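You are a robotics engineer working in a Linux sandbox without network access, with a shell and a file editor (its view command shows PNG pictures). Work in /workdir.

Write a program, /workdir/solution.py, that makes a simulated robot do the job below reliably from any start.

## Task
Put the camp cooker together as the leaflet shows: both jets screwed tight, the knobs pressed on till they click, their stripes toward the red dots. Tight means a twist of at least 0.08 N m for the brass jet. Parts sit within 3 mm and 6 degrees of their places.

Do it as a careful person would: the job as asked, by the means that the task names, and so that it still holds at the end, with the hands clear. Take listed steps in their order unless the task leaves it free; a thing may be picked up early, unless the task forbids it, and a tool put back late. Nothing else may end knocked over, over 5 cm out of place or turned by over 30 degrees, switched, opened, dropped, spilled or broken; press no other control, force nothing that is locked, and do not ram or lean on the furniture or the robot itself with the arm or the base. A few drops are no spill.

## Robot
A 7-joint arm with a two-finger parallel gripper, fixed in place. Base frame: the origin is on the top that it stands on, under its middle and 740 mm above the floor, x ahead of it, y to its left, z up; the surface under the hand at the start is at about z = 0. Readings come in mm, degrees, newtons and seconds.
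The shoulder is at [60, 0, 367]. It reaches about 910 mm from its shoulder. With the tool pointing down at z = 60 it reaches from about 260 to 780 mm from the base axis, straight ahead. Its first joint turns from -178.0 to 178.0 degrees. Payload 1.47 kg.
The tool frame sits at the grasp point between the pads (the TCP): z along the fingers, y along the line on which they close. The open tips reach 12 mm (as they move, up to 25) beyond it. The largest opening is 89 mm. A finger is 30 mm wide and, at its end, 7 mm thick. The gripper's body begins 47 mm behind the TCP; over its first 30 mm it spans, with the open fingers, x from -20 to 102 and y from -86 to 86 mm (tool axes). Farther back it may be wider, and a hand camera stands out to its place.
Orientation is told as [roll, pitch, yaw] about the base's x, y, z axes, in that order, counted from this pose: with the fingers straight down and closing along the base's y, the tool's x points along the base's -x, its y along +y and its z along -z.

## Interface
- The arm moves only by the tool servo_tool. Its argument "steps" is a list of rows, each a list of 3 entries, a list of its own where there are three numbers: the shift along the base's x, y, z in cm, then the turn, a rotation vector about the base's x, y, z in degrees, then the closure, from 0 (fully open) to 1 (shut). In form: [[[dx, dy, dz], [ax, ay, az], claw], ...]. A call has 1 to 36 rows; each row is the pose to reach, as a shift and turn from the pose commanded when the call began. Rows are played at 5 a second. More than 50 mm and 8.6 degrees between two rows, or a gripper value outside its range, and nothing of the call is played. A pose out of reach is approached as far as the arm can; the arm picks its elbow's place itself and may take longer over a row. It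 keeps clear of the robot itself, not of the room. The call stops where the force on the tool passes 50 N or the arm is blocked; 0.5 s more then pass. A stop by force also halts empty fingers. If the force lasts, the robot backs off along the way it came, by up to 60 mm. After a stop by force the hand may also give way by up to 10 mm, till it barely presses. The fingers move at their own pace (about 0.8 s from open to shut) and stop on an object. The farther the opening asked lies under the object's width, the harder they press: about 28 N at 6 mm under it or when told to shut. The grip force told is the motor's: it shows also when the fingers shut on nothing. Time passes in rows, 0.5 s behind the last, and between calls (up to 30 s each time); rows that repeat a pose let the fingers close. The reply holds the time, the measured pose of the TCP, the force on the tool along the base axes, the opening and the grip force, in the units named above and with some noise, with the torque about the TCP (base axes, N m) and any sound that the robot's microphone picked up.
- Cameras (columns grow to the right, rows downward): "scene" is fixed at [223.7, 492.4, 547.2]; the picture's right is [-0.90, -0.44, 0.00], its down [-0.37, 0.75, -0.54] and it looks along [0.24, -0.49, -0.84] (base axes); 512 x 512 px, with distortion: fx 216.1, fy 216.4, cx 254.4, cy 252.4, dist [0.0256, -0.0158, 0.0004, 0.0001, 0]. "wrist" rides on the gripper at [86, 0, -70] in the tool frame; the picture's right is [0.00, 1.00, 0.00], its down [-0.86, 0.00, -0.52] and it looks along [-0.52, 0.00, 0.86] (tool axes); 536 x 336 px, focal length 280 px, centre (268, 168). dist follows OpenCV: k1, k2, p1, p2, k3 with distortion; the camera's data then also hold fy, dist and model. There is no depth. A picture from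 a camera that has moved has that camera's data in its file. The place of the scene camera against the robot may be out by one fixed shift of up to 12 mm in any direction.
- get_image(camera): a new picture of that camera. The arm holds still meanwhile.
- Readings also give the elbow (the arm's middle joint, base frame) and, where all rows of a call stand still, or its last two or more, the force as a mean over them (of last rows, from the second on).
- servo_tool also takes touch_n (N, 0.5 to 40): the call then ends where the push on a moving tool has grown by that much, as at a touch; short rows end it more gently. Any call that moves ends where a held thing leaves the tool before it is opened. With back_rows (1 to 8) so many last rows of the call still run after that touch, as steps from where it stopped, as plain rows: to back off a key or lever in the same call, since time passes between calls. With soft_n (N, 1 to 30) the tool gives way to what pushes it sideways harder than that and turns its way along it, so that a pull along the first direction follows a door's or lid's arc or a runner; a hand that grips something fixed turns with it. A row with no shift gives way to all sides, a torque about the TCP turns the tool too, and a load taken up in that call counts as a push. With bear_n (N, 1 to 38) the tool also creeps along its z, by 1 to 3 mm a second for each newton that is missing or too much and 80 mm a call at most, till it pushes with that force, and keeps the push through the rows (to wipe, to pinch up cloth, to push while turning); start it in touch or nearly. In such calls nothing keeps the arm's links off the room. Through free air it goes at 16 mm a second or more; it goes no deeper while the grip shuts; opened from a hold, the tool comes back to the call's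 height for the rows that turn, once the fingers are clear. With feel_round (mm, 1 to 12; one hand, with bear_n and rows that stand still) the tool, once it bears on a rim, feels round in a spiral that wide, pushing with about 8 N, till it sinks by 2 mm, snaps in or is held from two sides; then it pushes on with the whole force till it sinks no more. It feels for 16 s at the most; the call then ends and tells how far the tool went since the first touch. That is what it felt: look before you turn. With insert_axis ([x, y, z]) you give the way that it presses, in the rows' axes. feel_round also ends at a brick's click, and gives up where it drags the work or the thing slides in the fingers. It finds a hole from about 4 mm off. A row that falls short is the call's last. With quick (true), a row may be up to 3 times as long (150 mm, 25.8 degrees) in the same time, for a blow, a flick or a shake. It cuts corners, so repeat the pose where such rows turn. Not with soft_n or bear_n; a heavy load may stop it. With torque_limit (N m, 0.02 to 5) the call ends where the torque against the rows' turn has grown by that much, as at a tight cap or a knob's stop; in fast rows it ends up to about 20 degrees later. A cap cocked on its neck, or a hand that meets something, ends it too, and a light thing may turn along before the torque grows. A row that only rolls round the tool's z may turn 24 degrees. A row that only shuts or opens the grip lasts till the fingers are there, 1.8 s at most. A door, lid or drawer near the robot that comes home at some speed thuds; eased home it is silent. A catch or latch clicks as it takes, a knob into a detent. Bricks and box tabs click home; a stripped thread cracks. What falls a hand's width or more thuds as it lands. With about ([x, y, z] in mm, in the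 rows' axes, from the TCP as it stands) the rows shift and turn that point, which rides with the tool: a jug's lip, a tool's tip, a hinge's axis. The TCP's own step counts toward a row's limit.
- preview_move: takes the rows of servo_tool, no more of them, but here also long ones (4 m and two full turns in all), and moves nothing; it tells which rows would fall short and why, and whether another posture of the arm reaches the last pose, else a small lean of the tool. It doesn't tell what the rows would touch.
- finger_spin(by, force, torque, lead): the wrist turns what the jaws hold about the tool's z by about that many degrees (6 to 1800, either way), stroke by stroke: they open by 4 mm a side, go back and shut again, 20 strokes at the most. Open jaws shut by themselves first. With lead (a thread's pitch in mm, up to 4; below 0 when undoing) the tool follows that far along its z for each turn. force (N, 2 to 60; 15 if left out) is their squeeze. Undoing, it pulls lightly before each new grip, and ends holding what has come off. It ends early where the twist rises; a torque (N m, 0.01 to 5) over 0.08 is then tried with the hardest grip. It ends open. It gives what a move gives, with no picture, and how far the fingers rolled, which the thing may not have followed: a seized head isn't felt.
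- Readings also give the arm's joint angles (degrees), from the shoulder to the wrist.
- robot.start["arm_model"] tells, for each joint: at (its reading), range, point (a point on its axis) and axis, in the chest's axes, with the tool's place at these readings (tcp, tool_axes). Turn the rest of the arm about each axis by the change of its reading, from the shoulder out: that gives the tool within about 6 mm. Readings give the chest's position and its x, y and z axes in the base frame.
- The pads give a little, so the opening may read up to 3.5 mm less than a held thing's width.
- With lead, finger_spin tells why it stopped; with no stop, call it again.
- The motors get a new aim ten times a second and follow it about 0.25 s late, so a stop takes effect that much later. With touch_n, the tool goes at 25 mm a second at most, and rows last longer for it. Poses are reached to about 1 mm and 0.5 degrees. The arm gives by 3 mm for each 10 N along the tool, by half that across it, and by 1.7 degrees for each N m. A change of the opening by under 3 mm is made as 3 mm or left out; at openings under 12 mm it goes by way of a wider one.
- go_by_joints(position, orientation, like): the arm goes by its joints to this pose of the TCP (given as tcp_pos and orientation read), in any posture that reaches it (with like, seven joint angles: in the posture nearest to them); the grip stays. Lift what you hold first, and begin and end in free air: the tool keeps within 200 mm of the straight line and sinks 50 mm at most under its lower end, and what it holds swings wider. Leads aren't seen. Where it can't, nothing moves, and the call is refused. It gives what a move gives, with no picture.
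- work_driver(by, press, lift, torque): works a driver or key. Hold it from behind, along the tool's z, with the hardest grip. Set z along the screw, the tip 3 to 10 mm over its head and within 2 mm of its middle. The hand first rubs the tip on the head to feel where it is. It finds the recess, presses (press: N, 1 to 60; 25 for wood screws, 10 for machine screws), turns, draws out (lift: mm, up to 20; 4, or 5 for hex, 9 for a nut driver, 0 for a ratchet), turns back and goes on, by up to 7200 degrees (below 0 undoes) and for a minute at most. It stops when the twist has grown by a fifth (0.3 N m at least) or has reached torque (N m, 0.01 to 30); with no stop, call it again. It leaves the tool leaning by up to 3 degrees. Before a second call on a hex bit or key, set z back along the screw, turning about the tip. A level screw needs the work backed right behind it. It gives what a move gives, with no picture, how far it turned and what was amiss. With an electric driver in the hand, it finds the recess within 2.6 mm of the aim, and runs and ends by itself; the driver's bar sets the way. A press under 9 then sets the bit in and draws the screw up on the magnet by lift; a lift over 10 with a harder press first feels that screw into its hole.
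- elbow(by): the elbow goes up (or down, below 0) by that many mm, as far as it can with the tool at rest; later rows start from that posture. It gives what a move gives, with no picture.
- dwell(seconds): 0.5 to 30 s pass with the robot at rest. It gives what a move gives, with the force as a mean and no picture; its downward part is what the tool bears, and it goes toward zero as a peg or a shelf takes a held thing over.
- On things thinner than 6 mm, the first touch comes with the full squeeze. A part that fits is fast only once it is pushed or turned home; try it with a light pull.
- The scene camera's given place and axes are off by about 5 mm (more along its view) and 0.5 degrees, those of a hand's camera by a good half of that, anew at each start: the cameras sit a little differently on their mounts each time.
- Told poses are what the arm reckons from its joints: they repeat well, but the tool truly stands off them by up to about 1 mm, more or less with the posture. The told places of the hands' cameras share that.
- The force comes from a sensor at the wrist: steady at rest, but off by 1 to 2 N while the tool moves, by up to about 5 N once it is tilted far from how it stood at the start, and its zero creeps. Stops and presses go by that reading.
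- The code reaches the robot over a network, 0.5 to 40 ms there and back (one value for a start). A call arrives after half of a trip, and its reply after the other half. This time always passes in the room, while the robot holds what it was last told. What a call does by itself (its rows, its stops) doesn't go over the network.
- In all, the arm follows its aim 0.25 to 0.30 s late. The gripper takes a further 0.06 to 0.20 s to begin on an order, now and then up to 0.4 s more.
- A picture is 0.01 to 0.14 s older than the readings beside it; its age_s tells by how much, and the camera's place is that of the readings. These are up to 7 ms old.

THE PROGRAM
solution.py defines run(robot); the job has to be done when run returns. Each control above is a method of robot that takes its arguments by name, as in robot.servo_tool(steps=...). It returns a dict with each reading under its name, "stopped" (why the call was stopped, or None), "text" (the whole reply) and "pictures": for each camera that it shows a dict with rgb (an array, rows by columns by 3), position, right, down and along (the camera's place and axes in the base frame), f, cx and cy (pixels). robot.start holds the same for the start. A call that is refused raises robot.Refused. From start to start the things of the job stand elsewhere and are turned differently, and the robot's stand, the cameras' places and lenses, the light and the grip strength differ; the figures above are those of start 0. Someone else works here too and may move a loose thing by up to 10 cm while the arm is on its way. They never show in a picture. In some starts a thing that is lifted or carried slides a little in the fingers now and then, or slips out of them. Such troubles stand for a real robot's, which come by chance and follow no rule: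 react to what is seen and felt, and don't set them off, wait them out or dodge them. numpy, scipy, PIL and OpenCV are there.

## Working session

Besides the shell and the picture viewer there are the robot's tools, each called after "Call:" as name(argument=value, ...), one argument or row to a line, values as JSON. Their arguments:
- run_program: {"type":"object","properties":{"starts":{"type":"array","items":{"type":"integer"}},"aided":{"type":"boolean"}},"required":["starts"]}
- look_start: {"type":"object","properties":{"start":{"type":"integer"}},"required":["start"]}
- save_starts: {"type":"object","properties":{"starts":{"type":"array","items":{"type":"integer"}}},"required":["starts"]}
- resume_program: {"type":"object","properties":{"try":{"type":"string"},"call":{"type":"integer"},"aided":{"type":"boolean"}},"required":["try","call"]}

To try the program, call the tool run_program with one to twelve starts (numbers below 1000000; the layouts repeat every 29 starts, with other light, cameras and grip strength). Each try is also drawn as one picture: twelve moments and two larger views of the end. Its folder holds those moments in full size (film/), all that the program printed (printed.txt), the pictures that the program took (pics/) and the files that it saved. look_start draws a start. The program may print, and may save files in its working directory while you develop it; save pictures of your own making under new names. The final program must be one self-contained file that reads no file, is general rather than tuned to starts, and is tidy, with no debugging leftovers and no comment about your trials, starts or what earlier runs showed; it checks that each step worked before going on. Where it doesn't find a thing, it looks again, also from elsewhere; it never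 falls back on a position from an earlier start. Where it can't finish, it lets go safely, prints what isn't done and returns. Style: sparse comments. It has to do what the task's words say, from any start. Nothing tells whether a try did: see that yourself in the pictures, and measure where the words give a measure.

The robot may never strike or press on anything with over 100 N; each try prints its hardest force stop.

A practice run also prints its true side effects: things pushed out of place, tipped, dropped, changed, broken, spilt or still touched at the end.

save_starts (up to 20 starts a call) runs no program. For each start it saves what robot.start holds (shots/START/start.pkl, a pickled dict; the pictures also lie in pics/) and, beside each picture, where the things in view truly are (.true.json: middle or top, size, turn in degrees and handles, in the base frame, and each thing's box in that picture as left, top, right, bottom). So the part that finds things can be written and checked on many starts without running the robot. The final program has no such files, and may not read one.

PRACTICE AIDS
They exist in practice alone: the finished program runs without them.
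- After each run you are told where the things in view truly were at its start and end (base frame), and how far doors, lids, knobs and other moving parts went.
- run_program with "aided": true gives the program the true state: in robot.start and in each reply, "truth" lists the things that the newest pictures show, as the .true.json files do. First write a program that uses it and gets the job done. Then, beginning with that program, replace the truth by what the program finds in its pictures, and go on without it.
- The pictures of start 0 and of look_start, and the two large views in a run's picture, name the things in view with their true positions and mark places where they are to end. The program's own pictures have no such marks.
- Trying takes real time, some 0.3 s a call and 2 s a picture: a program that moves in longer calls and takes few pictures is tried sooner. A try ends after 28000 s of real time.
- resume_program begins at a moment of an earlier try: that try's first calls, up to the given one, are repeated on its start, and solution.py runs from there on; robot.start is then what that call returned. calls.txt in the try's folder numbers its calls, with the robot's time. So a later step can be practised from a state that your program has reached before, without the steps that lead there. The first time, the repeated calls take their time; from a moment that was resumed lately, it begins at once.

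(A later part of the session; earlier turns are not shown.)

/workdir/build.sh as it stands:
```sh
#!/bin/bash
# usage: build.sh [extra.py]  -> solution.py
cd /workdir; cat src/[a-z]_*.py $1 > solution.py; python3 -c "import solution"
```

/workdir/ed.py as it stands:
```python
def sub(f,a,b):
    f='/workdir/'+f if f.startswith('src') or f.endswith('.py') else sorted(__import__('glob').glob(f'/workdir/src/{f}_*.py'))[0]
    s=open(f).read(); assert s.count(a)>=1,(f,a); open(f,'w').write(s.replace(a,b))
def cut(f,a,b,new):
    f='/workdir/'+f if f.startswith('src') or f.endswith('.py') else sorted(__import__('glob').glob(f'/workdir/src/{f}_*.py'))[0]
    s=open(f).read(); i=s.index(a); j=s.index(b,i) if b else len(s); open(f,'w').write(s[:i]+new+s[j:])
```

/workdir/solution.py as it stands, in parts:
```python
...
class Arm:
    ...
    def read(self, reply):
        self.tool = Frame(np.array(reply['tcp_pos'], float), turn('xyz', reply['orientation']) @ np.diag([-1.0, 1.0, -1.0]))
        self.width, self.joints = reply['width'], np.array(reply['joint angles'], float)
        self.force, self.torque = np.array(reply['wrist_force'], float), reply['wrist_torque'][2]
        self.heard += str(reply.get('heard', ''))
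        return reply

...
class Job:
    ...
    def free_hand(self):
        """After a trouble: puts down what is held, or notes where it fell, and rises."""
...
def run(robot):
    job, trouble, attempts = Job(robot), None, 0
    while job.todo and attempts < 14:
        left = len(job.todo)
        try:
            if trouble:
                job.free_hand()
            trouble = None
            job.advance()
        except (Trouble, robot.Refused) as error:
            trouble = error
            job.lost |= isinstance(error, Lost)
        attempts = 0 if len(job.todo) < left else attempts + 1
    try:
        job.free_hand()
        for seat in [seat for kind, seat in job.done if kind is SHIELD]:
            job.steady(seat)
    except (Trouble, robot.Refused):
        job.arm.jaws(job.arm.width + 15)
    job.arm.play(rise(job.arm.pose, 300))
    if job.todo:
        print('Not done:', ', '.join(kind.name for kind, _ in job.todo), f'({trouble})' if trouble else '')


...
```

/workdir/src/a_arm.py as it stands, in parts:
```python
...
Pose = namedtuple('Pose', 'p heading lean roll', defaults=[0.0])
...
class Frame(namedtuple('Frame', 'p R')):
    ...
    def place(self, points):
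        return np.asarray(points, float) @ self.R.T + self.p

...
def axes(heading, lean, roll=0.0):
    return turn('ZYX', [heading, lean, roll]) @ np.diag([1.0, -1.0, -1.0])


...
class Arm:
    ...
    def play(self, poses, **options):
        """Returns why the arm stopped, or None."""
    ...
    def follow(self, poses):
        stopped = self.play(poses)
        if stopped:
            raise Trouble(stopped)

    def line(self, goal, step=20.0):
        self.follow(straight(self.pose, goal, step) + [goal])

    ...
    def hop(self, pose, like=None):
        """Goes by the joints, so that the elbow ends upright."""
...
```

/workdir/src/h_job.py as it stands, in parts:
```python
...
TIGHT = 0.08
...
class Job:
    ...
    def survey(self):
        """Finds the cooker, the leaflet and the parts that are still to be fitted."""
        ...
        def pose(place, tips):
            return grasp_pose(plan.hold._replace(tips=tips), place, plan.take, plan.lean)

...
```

Call:
run_program(
  starts=[97,117,120,121,122,123],
  aided=true,
)

```text
start 97: the program ran to its end; ended at 424 s after 145 calls; force stops 0; side effects: none; picture: runs/081_start97/film.png
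truly, at the start (base frame, mm): cooker case middle [335.0, -26.0, 39.0], turned -102.0 degrees; drip dish middle [181.0, 431.0, 7.0], turned -44.0 degrees; large burner ring middle [479.0, -547.0, 17.0], turned -86.0 degrees; large burner cap middle [237.0, -459.0, 8.0], turned 170.0 degrees; pan support middle [177.0, 283.0, 31.0], turned -32.0 degrees; drip dish middle [436.0, -311.0, 7.0], turned -92.0 degrees; small burner ring middle [340.0, -357.0, 17.0], turned -75.0 degrees; small burner cap middle [271.0, -315.0, 8.0], turned -91.0 degrees; pan support middle [151.0, -337.0, 31.0], turned 84.0 degrees; wind shield middle [362.0, 260.0, 49.0], turned -88.0 degrees; wind shield middle [404.0, 262.0, 49.0], turned -88.0 degrees; wind shield middle [446.0, 263.0, 49.0], turned -88.0 degrees; wind shield middle [488.0, 265.0, 49.0], turned -88.0 degrees; gas knob middle [267.0, -550.0, 13.0], turned 84.0 degrees; gas knob middle [536.0, -337.0, 13.0], turned 13.0 degrees; shield rack middle [423.0, 263.0, 13.0], turned -88.0 degrees
truly, at the end (base frame, mm): cooker case middle [334.0, -26.0, 39.0], turned -102.0 degrees; drip dish middle [181.0, 431.0, 7.0], turned -44.0 degrees; large burner ring middle [479.0, -547.0, 17.0], turned -86.0 degrees; large burner cap middle [237.0, -459.0, 8.0], turned 170.0 degrees; pan support middle [177.0, 283.0, 31.0], turned -32.0 degrees; drip dish middle [436.0, -311.0, 7.0], turned -92.0 degrees; small burner ring middle [340.0, -357.0, 17.0], turned -75.0 degrees; small burner cap middle [271.0, -315.0, 8.0], turned -91.0 degrees; pan support middle [151.0, -337.0, 31.0], turned 84.0 degrees; wind shield middle [362.0, 260.0, 49.0], turned -88.0 degrees; wind shield middle [404.0, 262.0, 49.0], turned -88.0 degrees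; wind shield middle [446.0, 263.0, 49.0], turned -88.0 degrees; wind shield middle [488.0, 265.0, 49.0], turned -88.0 degrees; brass jet middle [364.0, 57.0, 76.0], turned -37.0 degrees; gas knob middle [267.0, -550.0, 13.0], turned 84.0 degrees; brass jet middle [331.0, -99.0, 76.0], turned 118.0 degrees
TIGHTEN j7 3 z 99.8 [-21.0] -> [-37.0] rolled -25.5 0.18 [-1, -1, 4, 5, 3, 7, 8, 6, 5, 6, 6, 7, 9, 11, 8, 11, 6, 8, 17] [ 0.2 -0.3  0.2] 
   on [0.18, 0.2, 0.16, 0.14] [-37.0] 
TIGHTEN j7 -10 z 100.2 [118.0] -> [118.0] rolled -1.5 0.18 [-2, 4, 16] [ 0.1 -0.4  0. ] 
   on [0.11, 0.13, 0.11, 0.1] [118.0] 
[54 #14 72s] SURVEY 16 of 16 [339.  -19.5   0. ] -102.0 [ 3.8 -0.5 -2.2 -0.  -0.1 -0.1  0.1  0.   0.1] [562. -
END 423.6 todo []

start 117: the program ran to its end; ended at 445 s after 153 calls; force stops 0; side effects: none; picture: runs/081_start117/film.png
truly, at the start (base frame, mm): cooker case middle [351.0, 59.0, 39.0], turned -107.0 degrees; drip dish middle [312.0, 543.0, 7.0], turned 102.0 degrees; large burner ring middle [315.0, -477.0, 17.0], turned -54.0 degrees; large burner cap middle [165.0, -400.0, 8.0], turned -10.0 degrees; pan support middle [62.0, 320.0, 31.0], turned -16.0 degrees; drip dish middle [435.0, -272.0, 7.0], turned -112.0 degrees; small burner ring middle [247.0, -222.0, 17.0], turned 168.0 degrees; small burner cap middle [254.0, -380.0, 8.0], turned 148.0 degrees; pan support middle [450.0, -444.0, 31.0], turned 154.0 degrees; wind shield middle [244.0, 368.0, 49.0], turned -94.0 degrees; wind shield middle [286.0, 365.0, 49.0], turned -94.0 degrees; wind shield middle [328.0, 362.0, 49.0], turned -94.0 degrees; wind shield middle [370.0, 359.0, 49.0], turned -94.0 degrees; gas knob middle [22.0, -282.0, 13.0], turned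 -66.0 degrees; brass jet middle [311.0, -296.0, 7.0], turned 131.0 degrees; gas knob middle [540.0, -293.0, 13.0], turned 34.0 degrees
truly, at the end (base frame, mm): cooker case middle [350.0, 59.0, 39.0], turned -107.0 degrees; drip dish middle [312.0, 543.0, 7.0], turned 102.0 degrees; large burner cap middle [165.0, -400.0, 8.0], turned -10.0 degrees; pan support middle [62.0, 320.0, 31.0], turned -16.0 degrees; drip dish middle [435.0, -272.0, 7.0], turned -112.0 degrees; small burner ring middle [247.0, -222.0, 17.0], turned 168.0 degrees; small burner cap middle [254.0, -380.0, 8.0], turned 148.0 degrees; pan support middle [450.0, -444.0, 31.0], turned 154.0 degrees; wind shield middle [244.0, 368.0, 49.0], turned -94.0 degrees; wind shield middle [286.0, 365.0, 49.0], turned -94.0 degrees; wind shield middle [328.0, 362.0, 49.0], turned -94.0 degrees; wind shield middle [370.0, 359.0, 49.0], turned -94.0 degrees; brass jet middle [340.0, -14.0, 76.0], turned -19.0 degrees; gas knob middle [22.0, -282.0, 13.0], turned -66.0 degrees; brass jet middle [387.0, 139.0, 76.0], turned -156.0 degrees; gas knob middle [540.0, -293.0, 13.0], turned 34.0 degrees
TIGHTEN j7 11 z 99.6 [-149.0] -> [-156.0] rolled -10.5 0.18 [1, 2, 14, 11, 10, 9, 9, 11, 19] [0.1 0.  0.4] 
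   on [0.22, 0.21, 0.18, 0.19] [-156.0] 
TIGHTEN j7 -6 z 99.1 [-18.0] -> [-19.0] rolled -4.5 0.19 [1, 2, 13, 15, 20] [ 0.7 -0.2 -0.1] 
   on [0.17, 0.2, 0.19, 0.19] [-19.0] 
[50 #14 71s] SURVEY 16 of 16 [355.2  65.1   0. ] -106.9 [ 0.5  1.  -1.1  0.2 -0.3  0.   0.1  0.  -0. ] [546.  
[94 #20 252s] BRASS JET [ 164.3 -164.6] cost 11 lean 9 detour r193 b-57 t-2 r538 b36 t0
END 445.3 todo []

start 120: the program ran to its end; ended at 399 s after 137 calls; force stops 0; side effects: none; picture: runs/081_start120/film.png
truly, at the start (base frame, mm): cooker case middle [282.0, 174.0, 39.0], turned -101.0 degrees; drip dish middle [77.0, 551.0, 7.0], turned -175.0 degrees; large burner ring middle [437.0, -289.0, 17.0], turned -109.0 degrees; large burner cap middle [324.0, -318.0, 8.0], turned -120.0 degrees; pan support middle [210.0, 455.0, 31.0], turned -58.0 degrees; drip dish middle [463.0, -97.0, 7.0], turned -82.0 degrees; small burner ring middle [308.0, -142.0, 17.0], turned -98.0 degrees; small burner cap middle [621.0, -93.0, 8.0], turned -82.0 degrees; pan support middle [581.0, -261.0, 31.0], turned -139.0 degrees; wind shield middle [364.0, 471.0, 49.0], turned -88.0 degrees; wind shield middle [406.0, 472.0, 49.0], turned -88.0 degrees; wind shield middle [448.0, 473.0, 49.0], turned -88.0 degrees; wind shield middle [490.0, 474.0, 49.0], turned -88.0 degrees; brass jet middle [467.0, 120.0, 7.0], turned -27.0 degrees; gas knob middle [221.0, -55.0, 13.0], turned 162.0 degrees; brass jet middle [479.0, 30.0, 7.0], turned -156.0 degrees
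truly, at the end (base frame, mm): cooker case middle [282.0, 173.0, 39.0], turned -101.0 degrees; drip dish middle [77.0, 551.0, 7.0], turned -175.0 degrees; large burner ring middle [437.0, -289.0, 17.0], turned -109.0 degrees; large burner cap middle [324.0, -318.0, 8.0], turned -120.0 degrees; pan support middle [210.0, 455.0, 31.0], turned -58.0 degrees; drip dish middle [463.0, -97.0, 7.0], turned -82.0 degrees; small burner ring middle [308.0, -142.0, 17.0], turned -98.0 degrees; small burner cap middle [621.0, -93.0, 8.0], turned -82.0 degrees; pan support middle [581.0, -261.0, 31.0], turned -139.0 degrees; wind shield middle [364.0, 471.0, 49.0], turned -88.0 degrees; wind shield middle [406.0, 472.0, 49.0], turned -88.0 degrees; wind shield middle [448.0, 473.0, 49.0], turned -88.0 degrees; wind shield middle [490.0, 474.0, 49.0], turned -88.0 degrees; brass jet middle [310.0, 256.0, 76.0], turned 2.0 degrees; gas knob middle [221.0, -55.0, 13.0], turned 162.0 degrees; brass jet middle [280.0, 99.0, 76.0], turned -146.0 degrees
TIGHTEN j7 103 z 99.1 [2.0] -> [2.0] rolled 41.9 0.18 [0, -1, 3, 6, 5, 10, 10, 18] [ 0.1 -0.4  0.2] 
   on [0.18, 0.17, 0.19, 0.19] [2.0] 
TIGHTEN j7 3 z 99.2 [-141.0] -> [-146.0] rolled -9.0 0.18 [0, -1, 8, 10, 11, 12, 11, 18] [ 0.4 -0.6  0.6] 
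   on [0.2, 0.2, 0.16, 0.17] [-146.0] 
[52 #14 74s] SURVEY 16 of 16 [286.5 180.3   0. ] -100.9 [-0.6  0.5 -0.1  0.1 -0.3 -0.  -0.   0.  -0.1] [566. 1
END 398.9 todo []

start 121: the program ran to its end; ended at 408 s after 154 calls; force stops 0; side effects: none; picture: runs/081_start121/film.png
truly, at the start (base frame, mm): cooker case middle [277.0, 30.0, 39.0], turned -86.0 degrees; drip dish middle [176.0, 494.0, 7.0], turned 35.0 degrees; large burner ring middle [176.0, -433.0, 17.0], turned 87.0 degrees; large burner cap middle [522.0, -309.0, 8.0], turned -93.0 degrees; pan support middle [95.0, 298.0, 31.0], turned 49.0 degrees; drip dish middle [473.0, -113.0, 7.0], turned -86.0 degrees; small burner ring middle [342.0, -461.0, 17.0], turned -40.0 degrees; small burner cap middle [236.0, -268.0, 8.0], turned 124.0 degrees; pan support middle [424.0, -335.0, 31.0], turned -80.0 degrees; wind shield middle [344.0, 358.0, 49.0], turned -107.0 degrees; wind shield middle [384.0, 345.0, 49.0], turned -107.0 degrees; wind shield middle [424.0, 333.0, 49.0], turned -107.0 degrees; wind shield middle [464.0, 320.0, 49.0], turned -107.0 degrees; brass jet middle [359.0, -185.0, 7.0], turned -76.0 degrees; gas knob middle [536.0, -386.0, 13.0], turned 122.0 degrees; brass jet middle [51.0, -283.0, 7.0], turned -147.0 degrees
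truly, at the end (base frame, mm): cooker case middle [277.0, 30.0, 39.0], turned -85.0 degrees; drip dish middle [176.0, 494.0, 7.0], turned 35.0 degrees; large burner ring middle [176.0, -433.0, 17.0], turned 87.0 degrees; large burner cap middle [522.0, -309.0, 8.0], turned -93.0 degrees; pan support middle [95.0, 298.0, 31.0], turned 49.0 degrees; drip dish middle [473.0, -113.0, 7.0], turned -86.0 degrees; small burner ring middle [342.0, -461.0, 17.0], turned -40.0 degrees; small burner cap middle [236.0, -268.0, 8.0], turned 124.0 degrees; pan support middle [424.0, -335.0, 31.0], turned -80.0 degrees; wind shield middle [344.0, 358.0, 49.0], turned -107.0 degrees; wind shield middle [384.0, 345.0, 49.0], turned -107.0 degrees; wind shield middle [424.0, 333.0, 49.0], turned -107.0 degrees; wind shield middle [464.0, 320.0, 49.0], turned -107.0 degrees; brass jet middle [295.0, -42.0, 76.0], turned -28.0 degrees; gas knob middle [536.0, -386.0, 13.0], turned 122.0 degrees; brass jet middle [282.0, 118.0, 76.0], turned -33.0 degrees
TIGHTEN j7 114 z 100.8 [-30.0] -> [-34.0] rolled 36.8 0.17 [1, -1, 8, 6, 4, 6, 7, 7, 4, 6, 8, 8, 3, 6, 6, 9, 8, 11, 11, 18] [-0.1 -0.1  0.3] 
   on [0.22, 0.2, 0.17, 0.16] [-34.0] 
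TIGHTEN j7 50 z 100.6 [-28.0] -> [-28.0] rolled -1.5 0.17 [1, 6, 18] [-0.2 -0.5 -0.4] 
   on [0.2, 0.13, 0.17, 0.12] [-28.0] 
[57 #14 71s] SURVEY 16 of 16 [281.2  37.7   0. ] -85.5 [ 0.2  0.5 -1.1  0.1 -0.1 -0.1 -0.   0.1  0.1] [570.  4
END 408.2 todo []

start 122: the program ran to its end; ended at 417 s after 153 calls; force stops 0; side effects: none; picture: runs/081_start122/film.png
truly, at the start (base frame, mm): cooker case middle [273.0, 56.0, 39.0], turned -94.0 degrees; drip dish middle [93.0, 538.0, 7.0], turned -42.0 degrees; large burner ring middle [377.0, -438.0, 17.0], turned 22.0 degrees; large burner cap middle [313.0, -333.0, 8.0], turned -173.0 degrees; pan support middle [176.0, 374.0, 31.0], turned -38.0 degrees; drip dish middle [447.0, -288.0, 7.0], turned 63.0 degrees; small burner ring middle [352.0, -180.0, 17.0], turned -170.0 degrees; small burner cap middle [43.0, -309.0, 8.0], turned 74.0 degrees; pan support middle [607.0, -329.0, 31.0], turned -20.0 degrees; wind shield middle [327.0, 334.0, 49.0], turned -58.0 degrees; wind shield middle [363.0, 356.0, 49.0], turned -58.0 degrees; wind shield middle [398.0, 379.0, 49.0], turned -58.0 degrees; wind shield middle [434.0, 401.0, 49.0], turned -58.0 degrees; brass jet middle [233.0, -370.0, 7.0], turned -6.0 degrees; gas knob middle [273.0, -169.0, 13.0], turned -104.0 degrees; brass jet middle [201.0, -279.0, 7.0], turned 145.0 degrees
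truly, at the end (base frame, mm): cooker case middle [272.0, 56.0, 39.0], turned -94.0 degrees; drip dish middle [93.0, 538.0, 7.0], turned -42.0 degrees; large burner ring middle [377.0, -438.0, 17.0], turned 22.0 degrees; large burner cap middle [313.0, -333.0, 8.0], turned -173.0 degrees; pan support middle [176.0, 374.0, 31.0], turned -38.0 degrees; drip dish middle [447.0, -288.0, 7.0], turned 63.0 degrees; small burner ring middle [352.0, -180.0, 17.0], turned -170.0 degrees; small burner cap middle [43.0, -309.0, 8.0], turned 74.0 degrees; pan support middle [607.0, -329.0, 31.0], turned -20.0 degrees; wind shield middle [327.0, 334.0, 49.0], turned -58.0 degrees; wind shield middle [363.0, 356.0, 49.0], turned -58.0 degrees; wind shield middle [398.0, 379.0, 49.0], turned -58.0 degrees; wind shield middle [434.0, 401.0, 49.0], turned -58.0 degrees; brass jet middle [279.0, -17.0, 76.0], turned 2.0 degrees; gas knob middle [273.0, -169.0, 13.0], turned -104.0 degrees; brass jet middle [290.0, 142.0, 76.0], turned -119.0 degrees
TIGHTEN j7 -11 z 100.1 [-118.0] -> [-119.0] rolled -4.5 0.19 [0, 3, 11, 13, 19] [ 0.   0.  -0.1] 
   on [0.23, 0.16, 0.19, 0.19] [-119.0] 
TIGHTEN j7 -1 z 99.9 [14.0] -> [2.0] rolled -19.5 0.19 [0, 1, 4, 7, 8, 7, 7, 12, 10, 14, 9, 12, 13, 11, 19] [-0.1 -0.2  0.1] 
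   on [0.18, 0.19, 0.17, 0.14] [2.0] 
[57 #14 68s] SURVEY 16 of 16 [276.3  62.9   0. ] -94.1 [ 3.6 -1.  -3.5 -0.1  0.1 -0.2 -0.  -0.1  0.2] [514. 10
END 417.0 todo []

start 123: the program ran to its end; ended at 406 s after 144 calls; force stops 0; side effects: none; picture: runs/081_start123/film.png
truly, at the start (base frame, mm): cooker case middle [295.0, 206.0, 39.0], turned 92.0 degrees; drip dish middle [123.0, 615.0, 7.0], turned -114.0 degrees; large burner ring middle [425.0, -232.0, 17.0], turned 164.0 degrees; large burner cap middle [159.0, -140.0, 8.0], turned 10.0 degrees; pan support middle [75.0, 337.0, 31.0], turned 122.0 degrees; drip dish middle [477.0, -88.0, 7.0], turned 84.0 degrees; small burner ring middle [295.0, -46.0, 17.0], turned 114.0 degrees; small burner cap middle [376.0, -77.0, 8.0], turned 41.0 degrees; pan support middle [537.0, -253.0, 31.0], turned 178.0 degrees; wind shield middle [242.0, 502.0, 49.0], turned -80.0 degrees; wind shield middle [284.0, 509.0, 49.0], turned -80.0 degrees; wind shield middle [325.0, 517.0, 49.0], turned -80.0 degrees; wind shield middle [366.0, 524.0, 49.0], turned -80.0 degrees; brass jet middle [326.0, -235.0, 7.0], turned -130.0 degrees; gas knob middle [232.0, -202.0, 13.0], turned -59.0 degrees; brass jet middle [114.0, -294.0, 7.0], turned -57.0 degrees
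truly, at the end (base frame, mm): cooker case middle [295.0, 206.0, 39.0], turned 92.0 degrees; drip dish middle [123.0, 615.0, 7.0], turned -114.0 degrees; large burner ring middle [425.0, -232.0, 17.0], turned 164.0 degrees; large burner cap middle [159.0, -140.0, 8.0], turned 10.0 degrees; pan support middle [75.0, 337.0, 31.0], turned 122.0 degrees; drip dish middle [477.0, -88.0, 7.0], turned 84.0 degrees; small burner ring middle [295.0, -46.0, 17.0], turned 114.0 degrees; small burner cap middle [376.0, -77.0, 8.0], turned 41.0 degrees; pan support middle [537.0, -253.0, 31.0], turned 178.0 degrees; wind shield middle [242.0, 502.0, 49.0], turned -80.0 degrees; wind shield middle [284.0, 509.0, 49.0], turned -80.0 degrees; wind shield middle [325.0, 517.0, 49.0], turned -80.0 degrees; wind shield middle [366.0, 524.0, 49.0], turned -80.0 degrees; brass jet middle [281.0, 278.0, 76.0], turned -38.0 degrees; gas knob middle [232.0, -202.0, 13.0], turned -59.0 degrees; brass jet middle [285.0, 118.0, 76.0], turned 54.0 degrees
TIGHTEN j7 -8 z 99.9 [55.0] -> [54.0] rolled -3.0 0.16 [1, -3, 11, 17] [-0.1 -0.4  0.5] 
   on [0.21, 0.22, 0.21, 0.13] [54.0] 
TIGHTEN j7 112 z 99.9 [-31.0] -> [-39.0] rolled 47.4 0.16 [1, 2, 8, 10, 14, 11, 7, 11, 17] [-0.4 -0.1  0.3] 
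   on [0.22, 0.15, 0.11, 0.17] [-39.0] 
[49 #14 67s] SURVEY 16 of 16 [292.6 199.1   0. ] 91.8 [ 2.2  1.7 -0.   0.   0.1  0.1  0.   0.  -0.2] [484. 230
END 405.7 todo []
```

```bash
cd /workdir; rm -rf src_bak5; cp -r src src_bak5; ls runs/075_start106 runs/075_start106/film; ls runs/075_start106/pics | head -40; ls start0/pics; python3 -c "
from PIL import Image; print(Image.open('runs/075_start106/film.png').size)"
```

```text
runs/075_start106:
calls.txt
film
film.png
log.txt
pics
printed.txt
snap.json
solution.py

runs/075_start106/film:
00_0s.png
01_24s.png
02_54s.png
03_101s.png
04_178s.png
05_322s.png
06_424s.png
07_524s.png
08_647s.png
09_802s.png
10_991s.png
11_1214s.png
000_scene.json
000_scene.png
000_wrist.json
000_wrist.png
006_wrist.json
006_wrist.png
009_wrist.json
009_wrist.png
013_wrist.json
013_wrist.png
016_wrist.json
016_wrist.png
020_wrist.json
020_wrist.png
023_wrist.json
023_wrist.png
027_wrist.json
027_wrist.png
030_wrist.json
030_wrist.png
034_wrist.json
034_wrist.png
037_wrist.json
037_wrist.png
042_wrist.json
042_wrist.png
049_wrist.json
049_wrist.png
054_wrist.json
054_wrist.png
062_wrist.json
062_wrist.png
071_wrist.json
071_wrist.png
077_wrist.json
077_wrist.png
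085_wrist.json
085_wrist.png
105_wrist.json
105_wrist.png
000_scene.json
000_scene.png
000_wrist.json
000_wrist.png
(1280, 1000)
```

View /workdir/runs/075_start106/film.png

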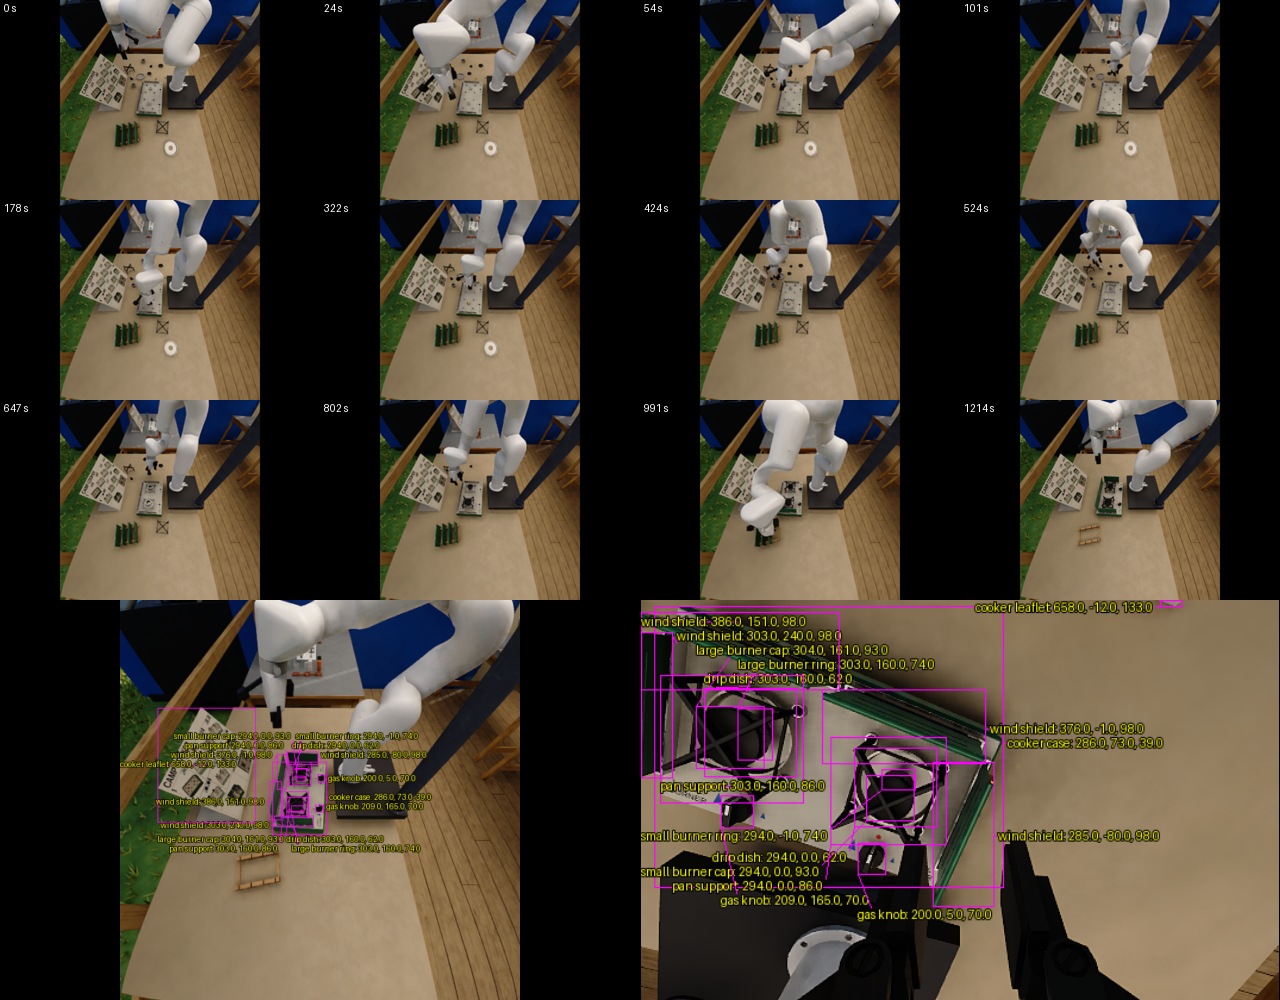

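```bash
cd /workdir && ls v | head -50; ls shots | head -50; ls shots/0 shots/0/pics; ls runs | head -20; ls pics | head
```

```text
a.png
b.png
c.png
cal5.png
cal8.png
0
1
10
11
12
13
14
15
16
17
18
19
2
3
4
5
6
7
8
9
shots/0:
pics
start.pkl

shots/0/pics:
000_scene.json
000_scene.png
000_scene.true.json
000_wrist.json
000_wrist.png
000_wrist.true.json
002_start1
003_start1
004_start1
005_start17
006_start17
007_start17
008_start0
008_start7
009_start0
009_start1
009_start2
009_start3
009_start4
009_start5
009_start6
009_start7
009_start8
009_start9
010_start1
011_start1
```

```bash
cd /workdir && grep -n "LEAFLET" src/*.py | head; cat > /tmp/z.py <<'E'

def _run(robot):
    from PIL import Image
    job = Job(robot); job.survey(); job.todo = []
    L = job.leaflet
    for k, (x, z) in enumerate(((-95, 180), (95, 180), (-95, 75), (95, 75))):
        target = L.place([x, z * 0.55, z]); heading, lean = L.yaw + 90, -72
        R = axes(heading, lean); camera, sight = R @ [86, 0, -70], R @ [-0.52, 0, 0.86]
        aim = R @ [-0.3, 0, 0.95]
        try:
            job.arm.hop(Pose(target - aim * 170 - camera, heading, lean)) if k == 0 else job.arm.line(Pose(target - aim * 170 - camera, heading, lean))
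        except Exception as e: print(k, e)
        Image.fromarray(robot.get_image(camera='wrist')['pictures']['wrist']['rgb']).save(f'leaf{k}.png')
E
cat dbg.py /tmp/z.py > /tmp/x.py; ./build.sh /tmp/x.py; ls runs/00[2-8]*/ | head -60
```

```text
src/e_parts.py:118:LEAFLET = Sketch('dark', 0.6, 42, [((x, y, 0), (x + dx, y + dy, 0)) for (x, y), ways in DRAWINGS.items() for dx, dy in ways],
src/g_room.py:11:LEAFLET_BLOCKS = [(0, (193 + y) / 2, 0, 212, (193 - y) / 2, 0, min(268, 2 * y + 30)) for y in range(0, 135, 15)]
src/h_job.py:35:            rows.append(blocks_at(LEAFLET_BLOCKS, self.leaflet))
src/h_job.py:120:        peaks = top.peaks(LEAFLET, 1, (x > 400) & (x < 680) & self.open_table(top, leaflet=False))
runs/002_start1/:
pics

runs/003_start1/:
calls.txt
film.png
printed.txt
solution.py

runs/004_start1/:
calls.txt
film.png
printed.txt
solution.py

runs/005_start17/:
calls.txt
film.png
printed.txt
solution.py

runs/006_start17/:
calls.txt
film.png
printed.txt
solution.py

runs/007_start17/:
calls.txt
film.png
printed.txt
solution.py

runs/008_start0/:
calls.txt
film.png
printed.txt
solution.py

runs/008_start7/:
calls.txt
film.png
printed.txt
solution.py
```

```bash
cd /workdir && sed -i 's/L.yaw + 90, -72/L.yaw + 90, -58/; s/z \* 0.55/z * 0.5/; s/aim \* 170/aim * 165/g' /tmp/z.py && cat dbg.py /tmp/z.py > /tmp/x.py; ./build.sh /tmp/x.py
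```

```text
(no output)
```

Call:
run_program(
  starts=[124,127],
  aided=true,
)

```text
start 124: the program ran to its end; ended at 100 s after 64 calls; force stops 0; side effects: none; picture: runs/082_start124/film.png
truly, at the start (base frame, mm): cooker case middle [299.0, 77.0, 39.0], turned -91.0 degrees; drip dish middle [252.0, 555.0, 7.0], turned 91.0 degrees; large burner ring middle [287.0, -283.0, 17.0], turned 55.0 degrees; large burner cap middle [194.0, -329.0, 8.0], turned -112.0 degrees; pan support middle [179.0, 431.0, 31.0], turned 127.0 degrees; drip dish middle [416.0, -208.0, 7.0], turned -102.0 degrees; small burner ring middle [559.0, -143.0, 17.0], turned -173.0 degrees; small burner cap middle [453.0, -56.0, 8.0], turned 101.0 degrees; pan support middle [469.0, -348.0, 31.0], turned 29.0 degrees; wind shield middle [329.0, 390.0, 49.0], turned -102.0 degrees; wind shield middle [370.0, 381.0, 49.0], turned -102.0 degrees; wind shield middle [411.0, 373.0, 49.0], turned -102.0 degrees; wind shield middle [452.0, 364.0, 49.0], turned -102.0 degrees; gas knob middle [268.0, -213.0, 13.0], turned 174.0 degrees; gas knob middle [444.0, 65.0, 13.0], turned 115.0 degrees; cooker leaflet middle [653.0, 117.0, 133.0], turned -94.0 degrees
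truly, at the end (base frame, mm): cooker case middle [299.0, 77.0, 39.0], turned -91.0 degrees; large burner ring middle [287.0, -283.0, 17.0], turned 55.0 degrees; large burner cap middle [194.0, -329.0, 8.0], turned -112.0 degrees; pan support middle [179.0, 431.0, 31.0], turned 127.0 degrees; drip dish middle [416.0, -208.0, 7.0], turned -102.0 degrees; small burner ring middle [559.0, -143.0, 17.0], turned -173.0 degrees; small burner cap middle [453.0, -56.0, 8.0], turned 101.0 degrees; pan support middle [469.0, -348.0, 31.0], turned 29.0 degrees; wind shield middle [329.0, 390.0, 49.0], turned -102.0 degrees; wind shield middle [370.0, 381.0, 49.0], turned -102.0 degrees; wind shield middle [411.0, 373.0, 49.0], turned -102.0 degrees; wind shield middle [452.0, 364.0, 49.0], turned -102.0 degrees; gas knob middle [268.0, -213.0, 13.0], turned 174.0 degrees; cooker leaflet middle [653.0, 117.0, 133.0], turned -94.0 degrees; shield rack middle [389.0, 377.0, 13.0], turned -102.0 degrees
[55 #14 70s] SURVEY 16 of 16 [301.3  83.7   0. ] -90.9 [ 3.4  4.3 -4.8  0.1  0.  -0.1  0.1 -0.   0.2] [556. 12
END 100.1 todo []

start 127: the program ran to its end; ended at 92 s after 60 calls; force stops 0; side effects: none; picture: runs/082_start127/film.png
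truly, at the start (base frame, mm): cooker case middle [298.0, 158.0, 39.0], turned -89.0 degrees; drip dish middle [132.0, 657.0, 7.0], turned 61.0 degrees; large burner ring middle [61.0, -251.0, 17.0], turned 175.0 degrees; large burner cap middle [176.0, -350.0, 8.0], turned 95.0 degrees; pan support middle [175.0, 496.0, 31.0], turned 124.0 degrees; drip dish middle [291.0, -162.0, 7.0], turned -63.0 degrees; small burner ring middle [561.0, -155.0, 17.0], turned 88.0 degrees; small burner cap middle [175.0, -200.0, 8.0], turned -39.0 degrees; pan support middle [436.0, -340.0, 31.0], turned 57.0 degrees; wind shield middle [291.0, 426.0, 49.0], turned -87.0 degrees; wind shield middle [333.0, 428.0, 49.0], turned -87.0 degrees; wind shield middle [375.0, 430.0, 49.0], turned -87.0 degrees; wind shield middle [417.0, 432.0, 49.0], turned -87.0 degrees; brass jet middle [476.0, -128.0, 7.0], turned 133.0 degrees; gas knob middle [479.0, 116.0, 13.0], turned -47.0 degrees; gas knob middle [393.0, -121.0, 13.0], turned -45.0 degrees
truly, at the end (base frame, mm): cooker case middle [298.0, 158.0, 39.0], turned -89.0 degrees; drip dish middle [132.0, 657.0, 7.0], turned 61.0 degrees; large burner ring middle [61.0, -251.0, 17.0], turned 175.0 degrees; large burner cap middle [176.0, -350.0, 8.0], turned 95.0 degrees; pan support middle [175.0, 496.0, 31.0], turned 124.0 degrees; drip dish middle [291.0, -162.0, 7.0], turned -63.0 degrees; small burner ring middle [561.0, -155.0, 17.0], turned 88.0 degrees; small burner cap middle [175.0, -200.0, 8.0], turned -39.0 degrees; pan support middle [436.0, -340.0, 31.0], turned 57.0 degrees; wind shield middle [333.0, 428.0, 49.0], turned -87.0 degrees; wind shield middle [375.0, 430.0, 49.0], turned -87.0 degrees; wind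 shield middle [417.0, 432.0, 49.0], turned -87.0 degrees; brass jet middle [476.0, -128.0, 7.0], turned 133.0 degrees; gas knob middle [479.0, 116.0, 13.0], turned -47.0 degrees; brass jet middle [443.0, 16.0, 7.0], turned 93.0 degrees; gas knob middle [393.0, -121.0, 13.0], turned -45.0 degrees
[51 #14 64s] SURVEY 16 of 16 [300.6 165.2   0. ] -89.1 [-1.3 -2.1 -5.9 -0.1 -0.3 -0.2 -0.   0.1  0.1] [524. 12
END 91.5 todo []
```

```bash
cd /workdir && python3 - <<'E'
from PIL import Image
for s,name in ((124,'a'),(127,'b')):
    W=Image.new('RGB',(536*3,336*3))
    for k in range(4):
        W.paste(Image.open(f'runs/082_start{s}/leaf{k}.png').resize((804,504),Image.LANCZOS),(804*(k%2),504*(k//2)))
    W.save(f'v/{name}.png')
E
```

```text
(no output)
```

View /workdir/v/a.png

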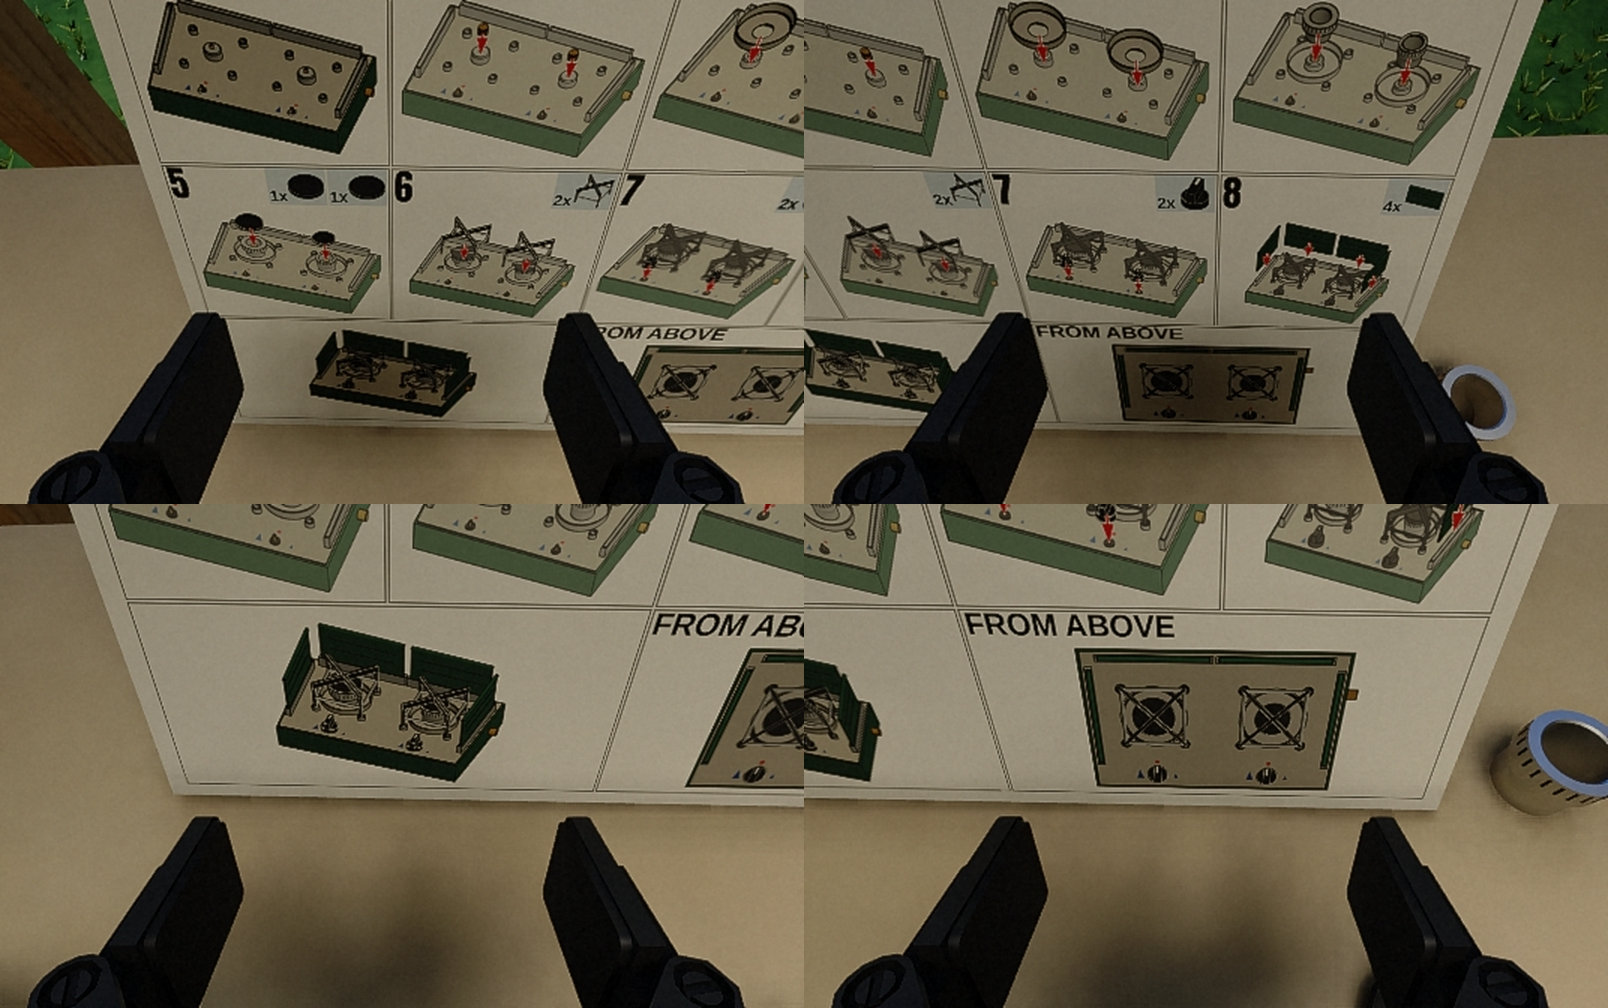

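View /workdir/v/b.png

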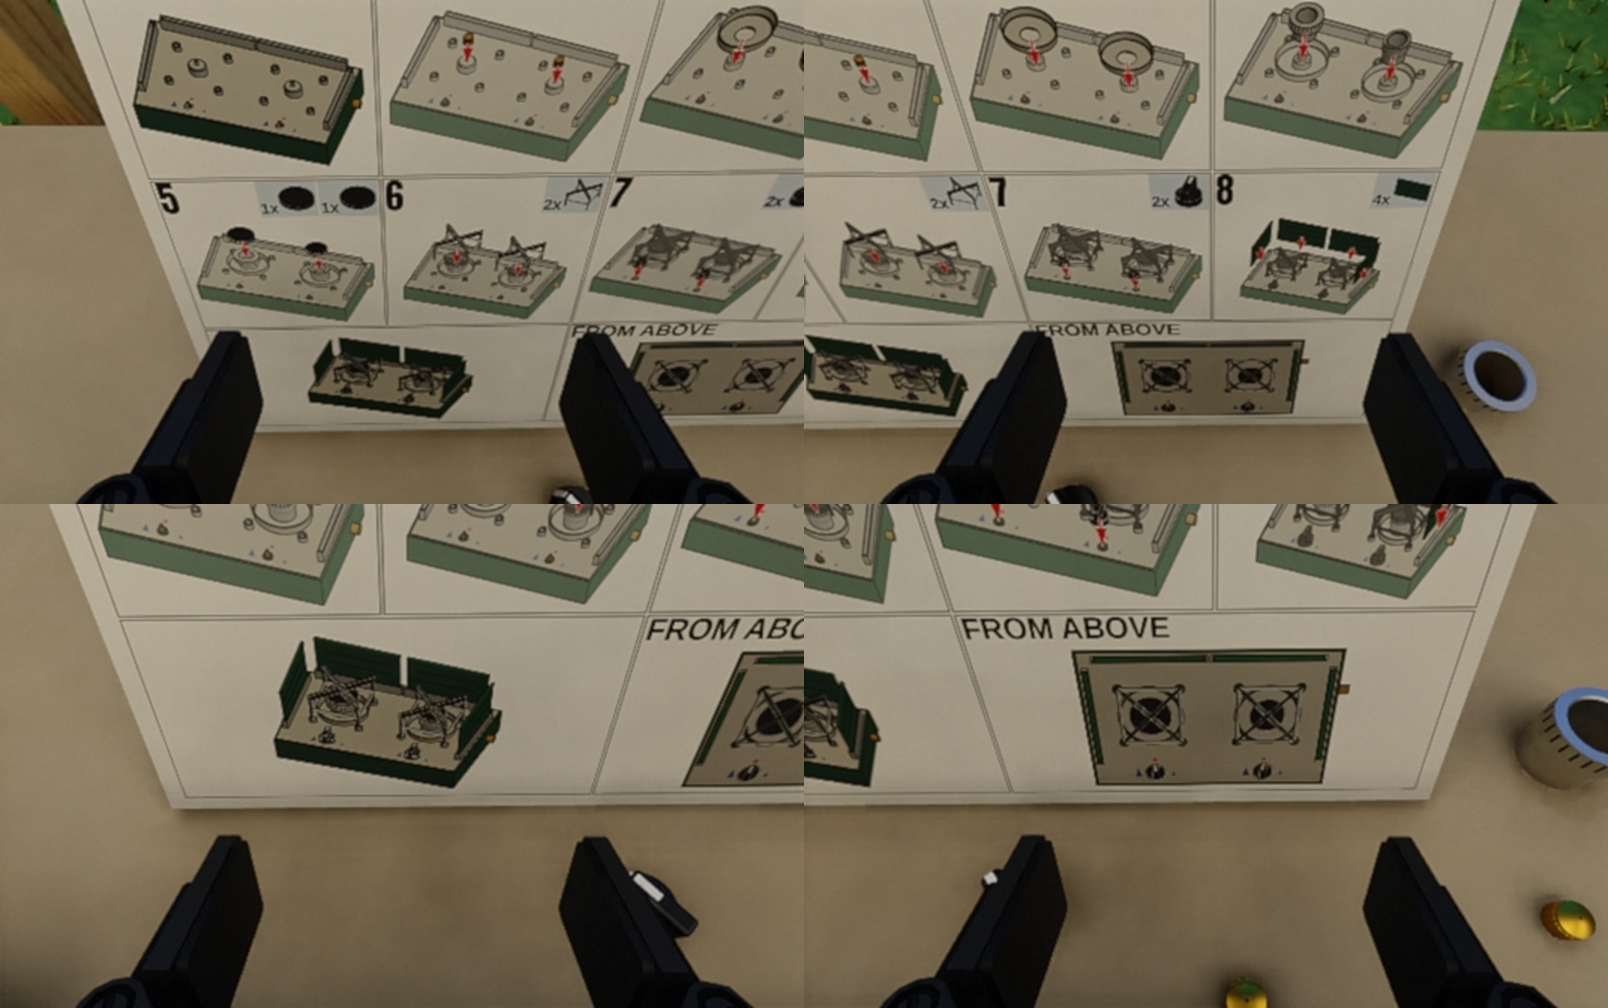

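```bash
cd /workdir && ./py <<'E'
from ed import *
sub('h',"""            if trouble:
                job.free_hand()
""","""            if trouble:
                print('Trying again:', trouble)
                job.free_hand()
""")
E
./build.sh; wc solution.py; python3 - <<'E'
import ast,re,collections
src=open('/workdir/solution.py').read(); t=ast.parse(src)
words=collections.Counter(re.findall(r'[A-Za-z_]\w*',src))
names=set()
for n in ast.walk(t):
    if isinstance(n,(ast.FunctionDef,ast.ClassDef)): names.add(n.name)
    elif isinstance(n,ast.Name) and isinstance(n.ctx,ast.Store): names.add(n.id)
    elif isinstance(n,ast.alias): names.add(n.asname or n.name)
    elif isinstance(n,ast.Attribute) and isinstance(n.ctx,ast.Store): names.add(n.attr)
print('once:',[n for n in names if words[n]<2])
for f in ast.walk(t):
    if isinstance(f,ast.FunctionDef):
        st={n.id for n in ast.walk(f) if isinstance(n,ast.Name) and isinstance(n.ctx,ast.Store)}|{a.arg for a in f.args.args}
        ld={n.id for n in ast.walk(f) if isinstance(n,ast.Name) and isinstance(n.ctx,ast.Load)}
        u=st-ld-{'_','self'}
        if u: print(f.name,u)
print(max(map(len,src.split('\n'))))
E
grep -n "print\|open(\|truth\|start [0-9]\|TODO" solution.py; sed -n '/def check_load/,/def lower/p;/def screw/,/def note_done/p' solution.py
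```

```text
 1865 11974 93869 solution.py
once: ['__mul__', 'run']
open_fingers {'eye'}
case_shape {'eye'}
dish_shape {'eye'}
no_marks {'eye'}
144
1849:                print('Trying again:', trouble)
1865:        print('Not done:', ', '.join(kind.name for kind, _ in job.todo), f'({trouble})' if trouble else '')
    def check_load(self, view):
        """The part may have slid down or swung aside in the fingers."""
        load, tool = self.load, self.arm.tool
        if not self.holding():
            raise Trouble(f'the {load.kind.name} slipped out of the fingers')
        pads = upright(*tool.place([0, 0, 15]), self.arm.pose.heading)
        fits = [fit(load.kind.shape, raised(tool * load.held, -down), [view], (0, 1, 4, 0, 0, 0), (8, 6, 4, 3, 2, 1.5), pads)
                for down in ((0,) if load.kind is SHIELD else (0, 5, 10))]
        frame, share = max(fits, key=lambda found: found[1] + 0.2 * (found is fits[0]))
        _, aside, slide = (frame.p - tool.place(load.held.p)) @ pads.R
        self.note_slide(pads.R @ [0, aside * (share > 0.5), slide * (slide < -1)])

    def note_slide(self, way):
        self.load = self.load._replace(held=shifted(self.load.held, way @ self.arm.tool.R))

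    def gauge(self, pose):
        """Feels how low a shield hangs, by setting it down across the walls of its slot."""
        arm, across = self.arm, raised(pose, SHIELD.entry)._replace(heading=pose.heading + 7)
        arm.line(raised(across, SHIELD.sag + 10))
        if not arm.touch(raised(across, -14), 1.5, 3):
            raise Trouble('the wind shield meets nothing at its slot')
        self.note_slide((across.p - arm.tool.p) * UP)
        arm.line(raised(arm.pose, 6))

    def check_case(self, view):
        start = upright(*self.case.p[:2], 0, self.case.yaw)
        case, share = fit(case_shape, start, [view], (3, 3, 0.5, 0.05, 0.05, 0.5), (8, 5, 3, 2, 1.5))
        if share < 0.28:
            found, merit = find_case([view])
            case = found if merit > 0.15 else start
        self.case = case

    def sink(self, aim):
        """Goes down till the held part rests, giving way to a sloping mouth; returns the tool's height over the aim."""
        arm, calm = self.arm, self.arm.force
        for _ in range(5):
            if not arm.touch(raised(aim, -6), 1.0, 3.0):
                raise Trouble(f'the {self.load.kind.name} meets nothing at its seat')
            height, push = arm.tool.p[2] - aim.p[2], (arm.force - calm) * [1, 1, 0]
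            if not 2 < height < self.load.kind.entry - 1.2 or np.linalg.norm(push) < 0.7:
                break
            aim = aim._replace(p=arm.tool.p - height * UP + 0.8 * push / np.linalg.norm(push))
            arm.follow([raised(aim, height)] * 2)
        return height

    def lower(self, pose):
    def screw(self, place):
        """Grips the jet by its top, so that the fingertips stay off the burner as it goes down."""
        arm, self.load, self.astray = self.arm, None, place.p

        def open_at(tips):
            arm.jaws(25)
            arm.line(Pose(np.array([*arm.pose.p[:2], place.p[2] + tips + finger_reach(16)]), arm.pose.heading, 0.0))

        for tips in (9, 7.5, 6.5, 6.5, 6.5):
            open_at(tips)
            reply = arm.read(self.robot.finger_spin(by=720, lead=1.0, torque=0.12))
            arm.aim, arm.claw = arm.tool, 1 - arm.width / 89
            if 'twist' in (reply['stopped'] or ''):
                open_at(5.5)
                if self.tighten() > 1.25 * TIGHT:
                    self.note_done()
                    arm.jaws(34)
                    return arm.follow(rise(arm.pose, arm.pose.p[2] + 40))
        raise Trouble('the jet does not get tight')

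    def tighten(self):
        """Turns the jet on in small steps, and returns the greatest twist that it bore at rest."""
        arm, borne = self.arm, 0.0
        arm.line(arm.pose._replace(heading=arm.pose.heading + max(0.0, -60 - twist(arm.pose))))
        pose, calm = arm.pose, arm.torque
        arm.jaws(0)
        for angle in np.arange(1.5, 100, 1.5):
            arm.follow([pose._replace(heading=pose.heading - angle)] * 2)
            borne = max(borne, arm.torque - calm)
            if borne > 1.8 * TIGHT:
                break
        return borne

    def press(self):
        """Presses the knob on; if no click was heard, a light pull tells whether it is fast."""
        arm, pose = self.arm, self.arm.pose
        for depth in range(1, 20):
            if 'snap' in arm.heard or arm.force[2] > 41 or arm.play([raised(pose, -depth)]):
                break
        arm.line(pose, 4)
        if 'snap' not in arm.heard and not arm.touch(raised(pose, 8), 1, 6):
            raise Trouble('the knob does not click')

    def note_done(self):
```

```bash
cd /workdir && ./py <<'E'
from ed import *
sub('h',"""            arm.follow([pose._replace(heading=pose.heading - angle)] * 2)
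            borne = max(borne, arm.torque - calm)
            if borne > 1.8 * TIGHT:
""","""            stopped = arm.play([pose._replace(heading=pose.heading - angle)] * 2)
            borne = max(borne, arm.torque - calm)
            if stopped or borne > 1.8 * TIGHT:
""")
E
./build.sh; rm -rf src_bak5; cp -r src src_bak5
```

```text
(no output)
```

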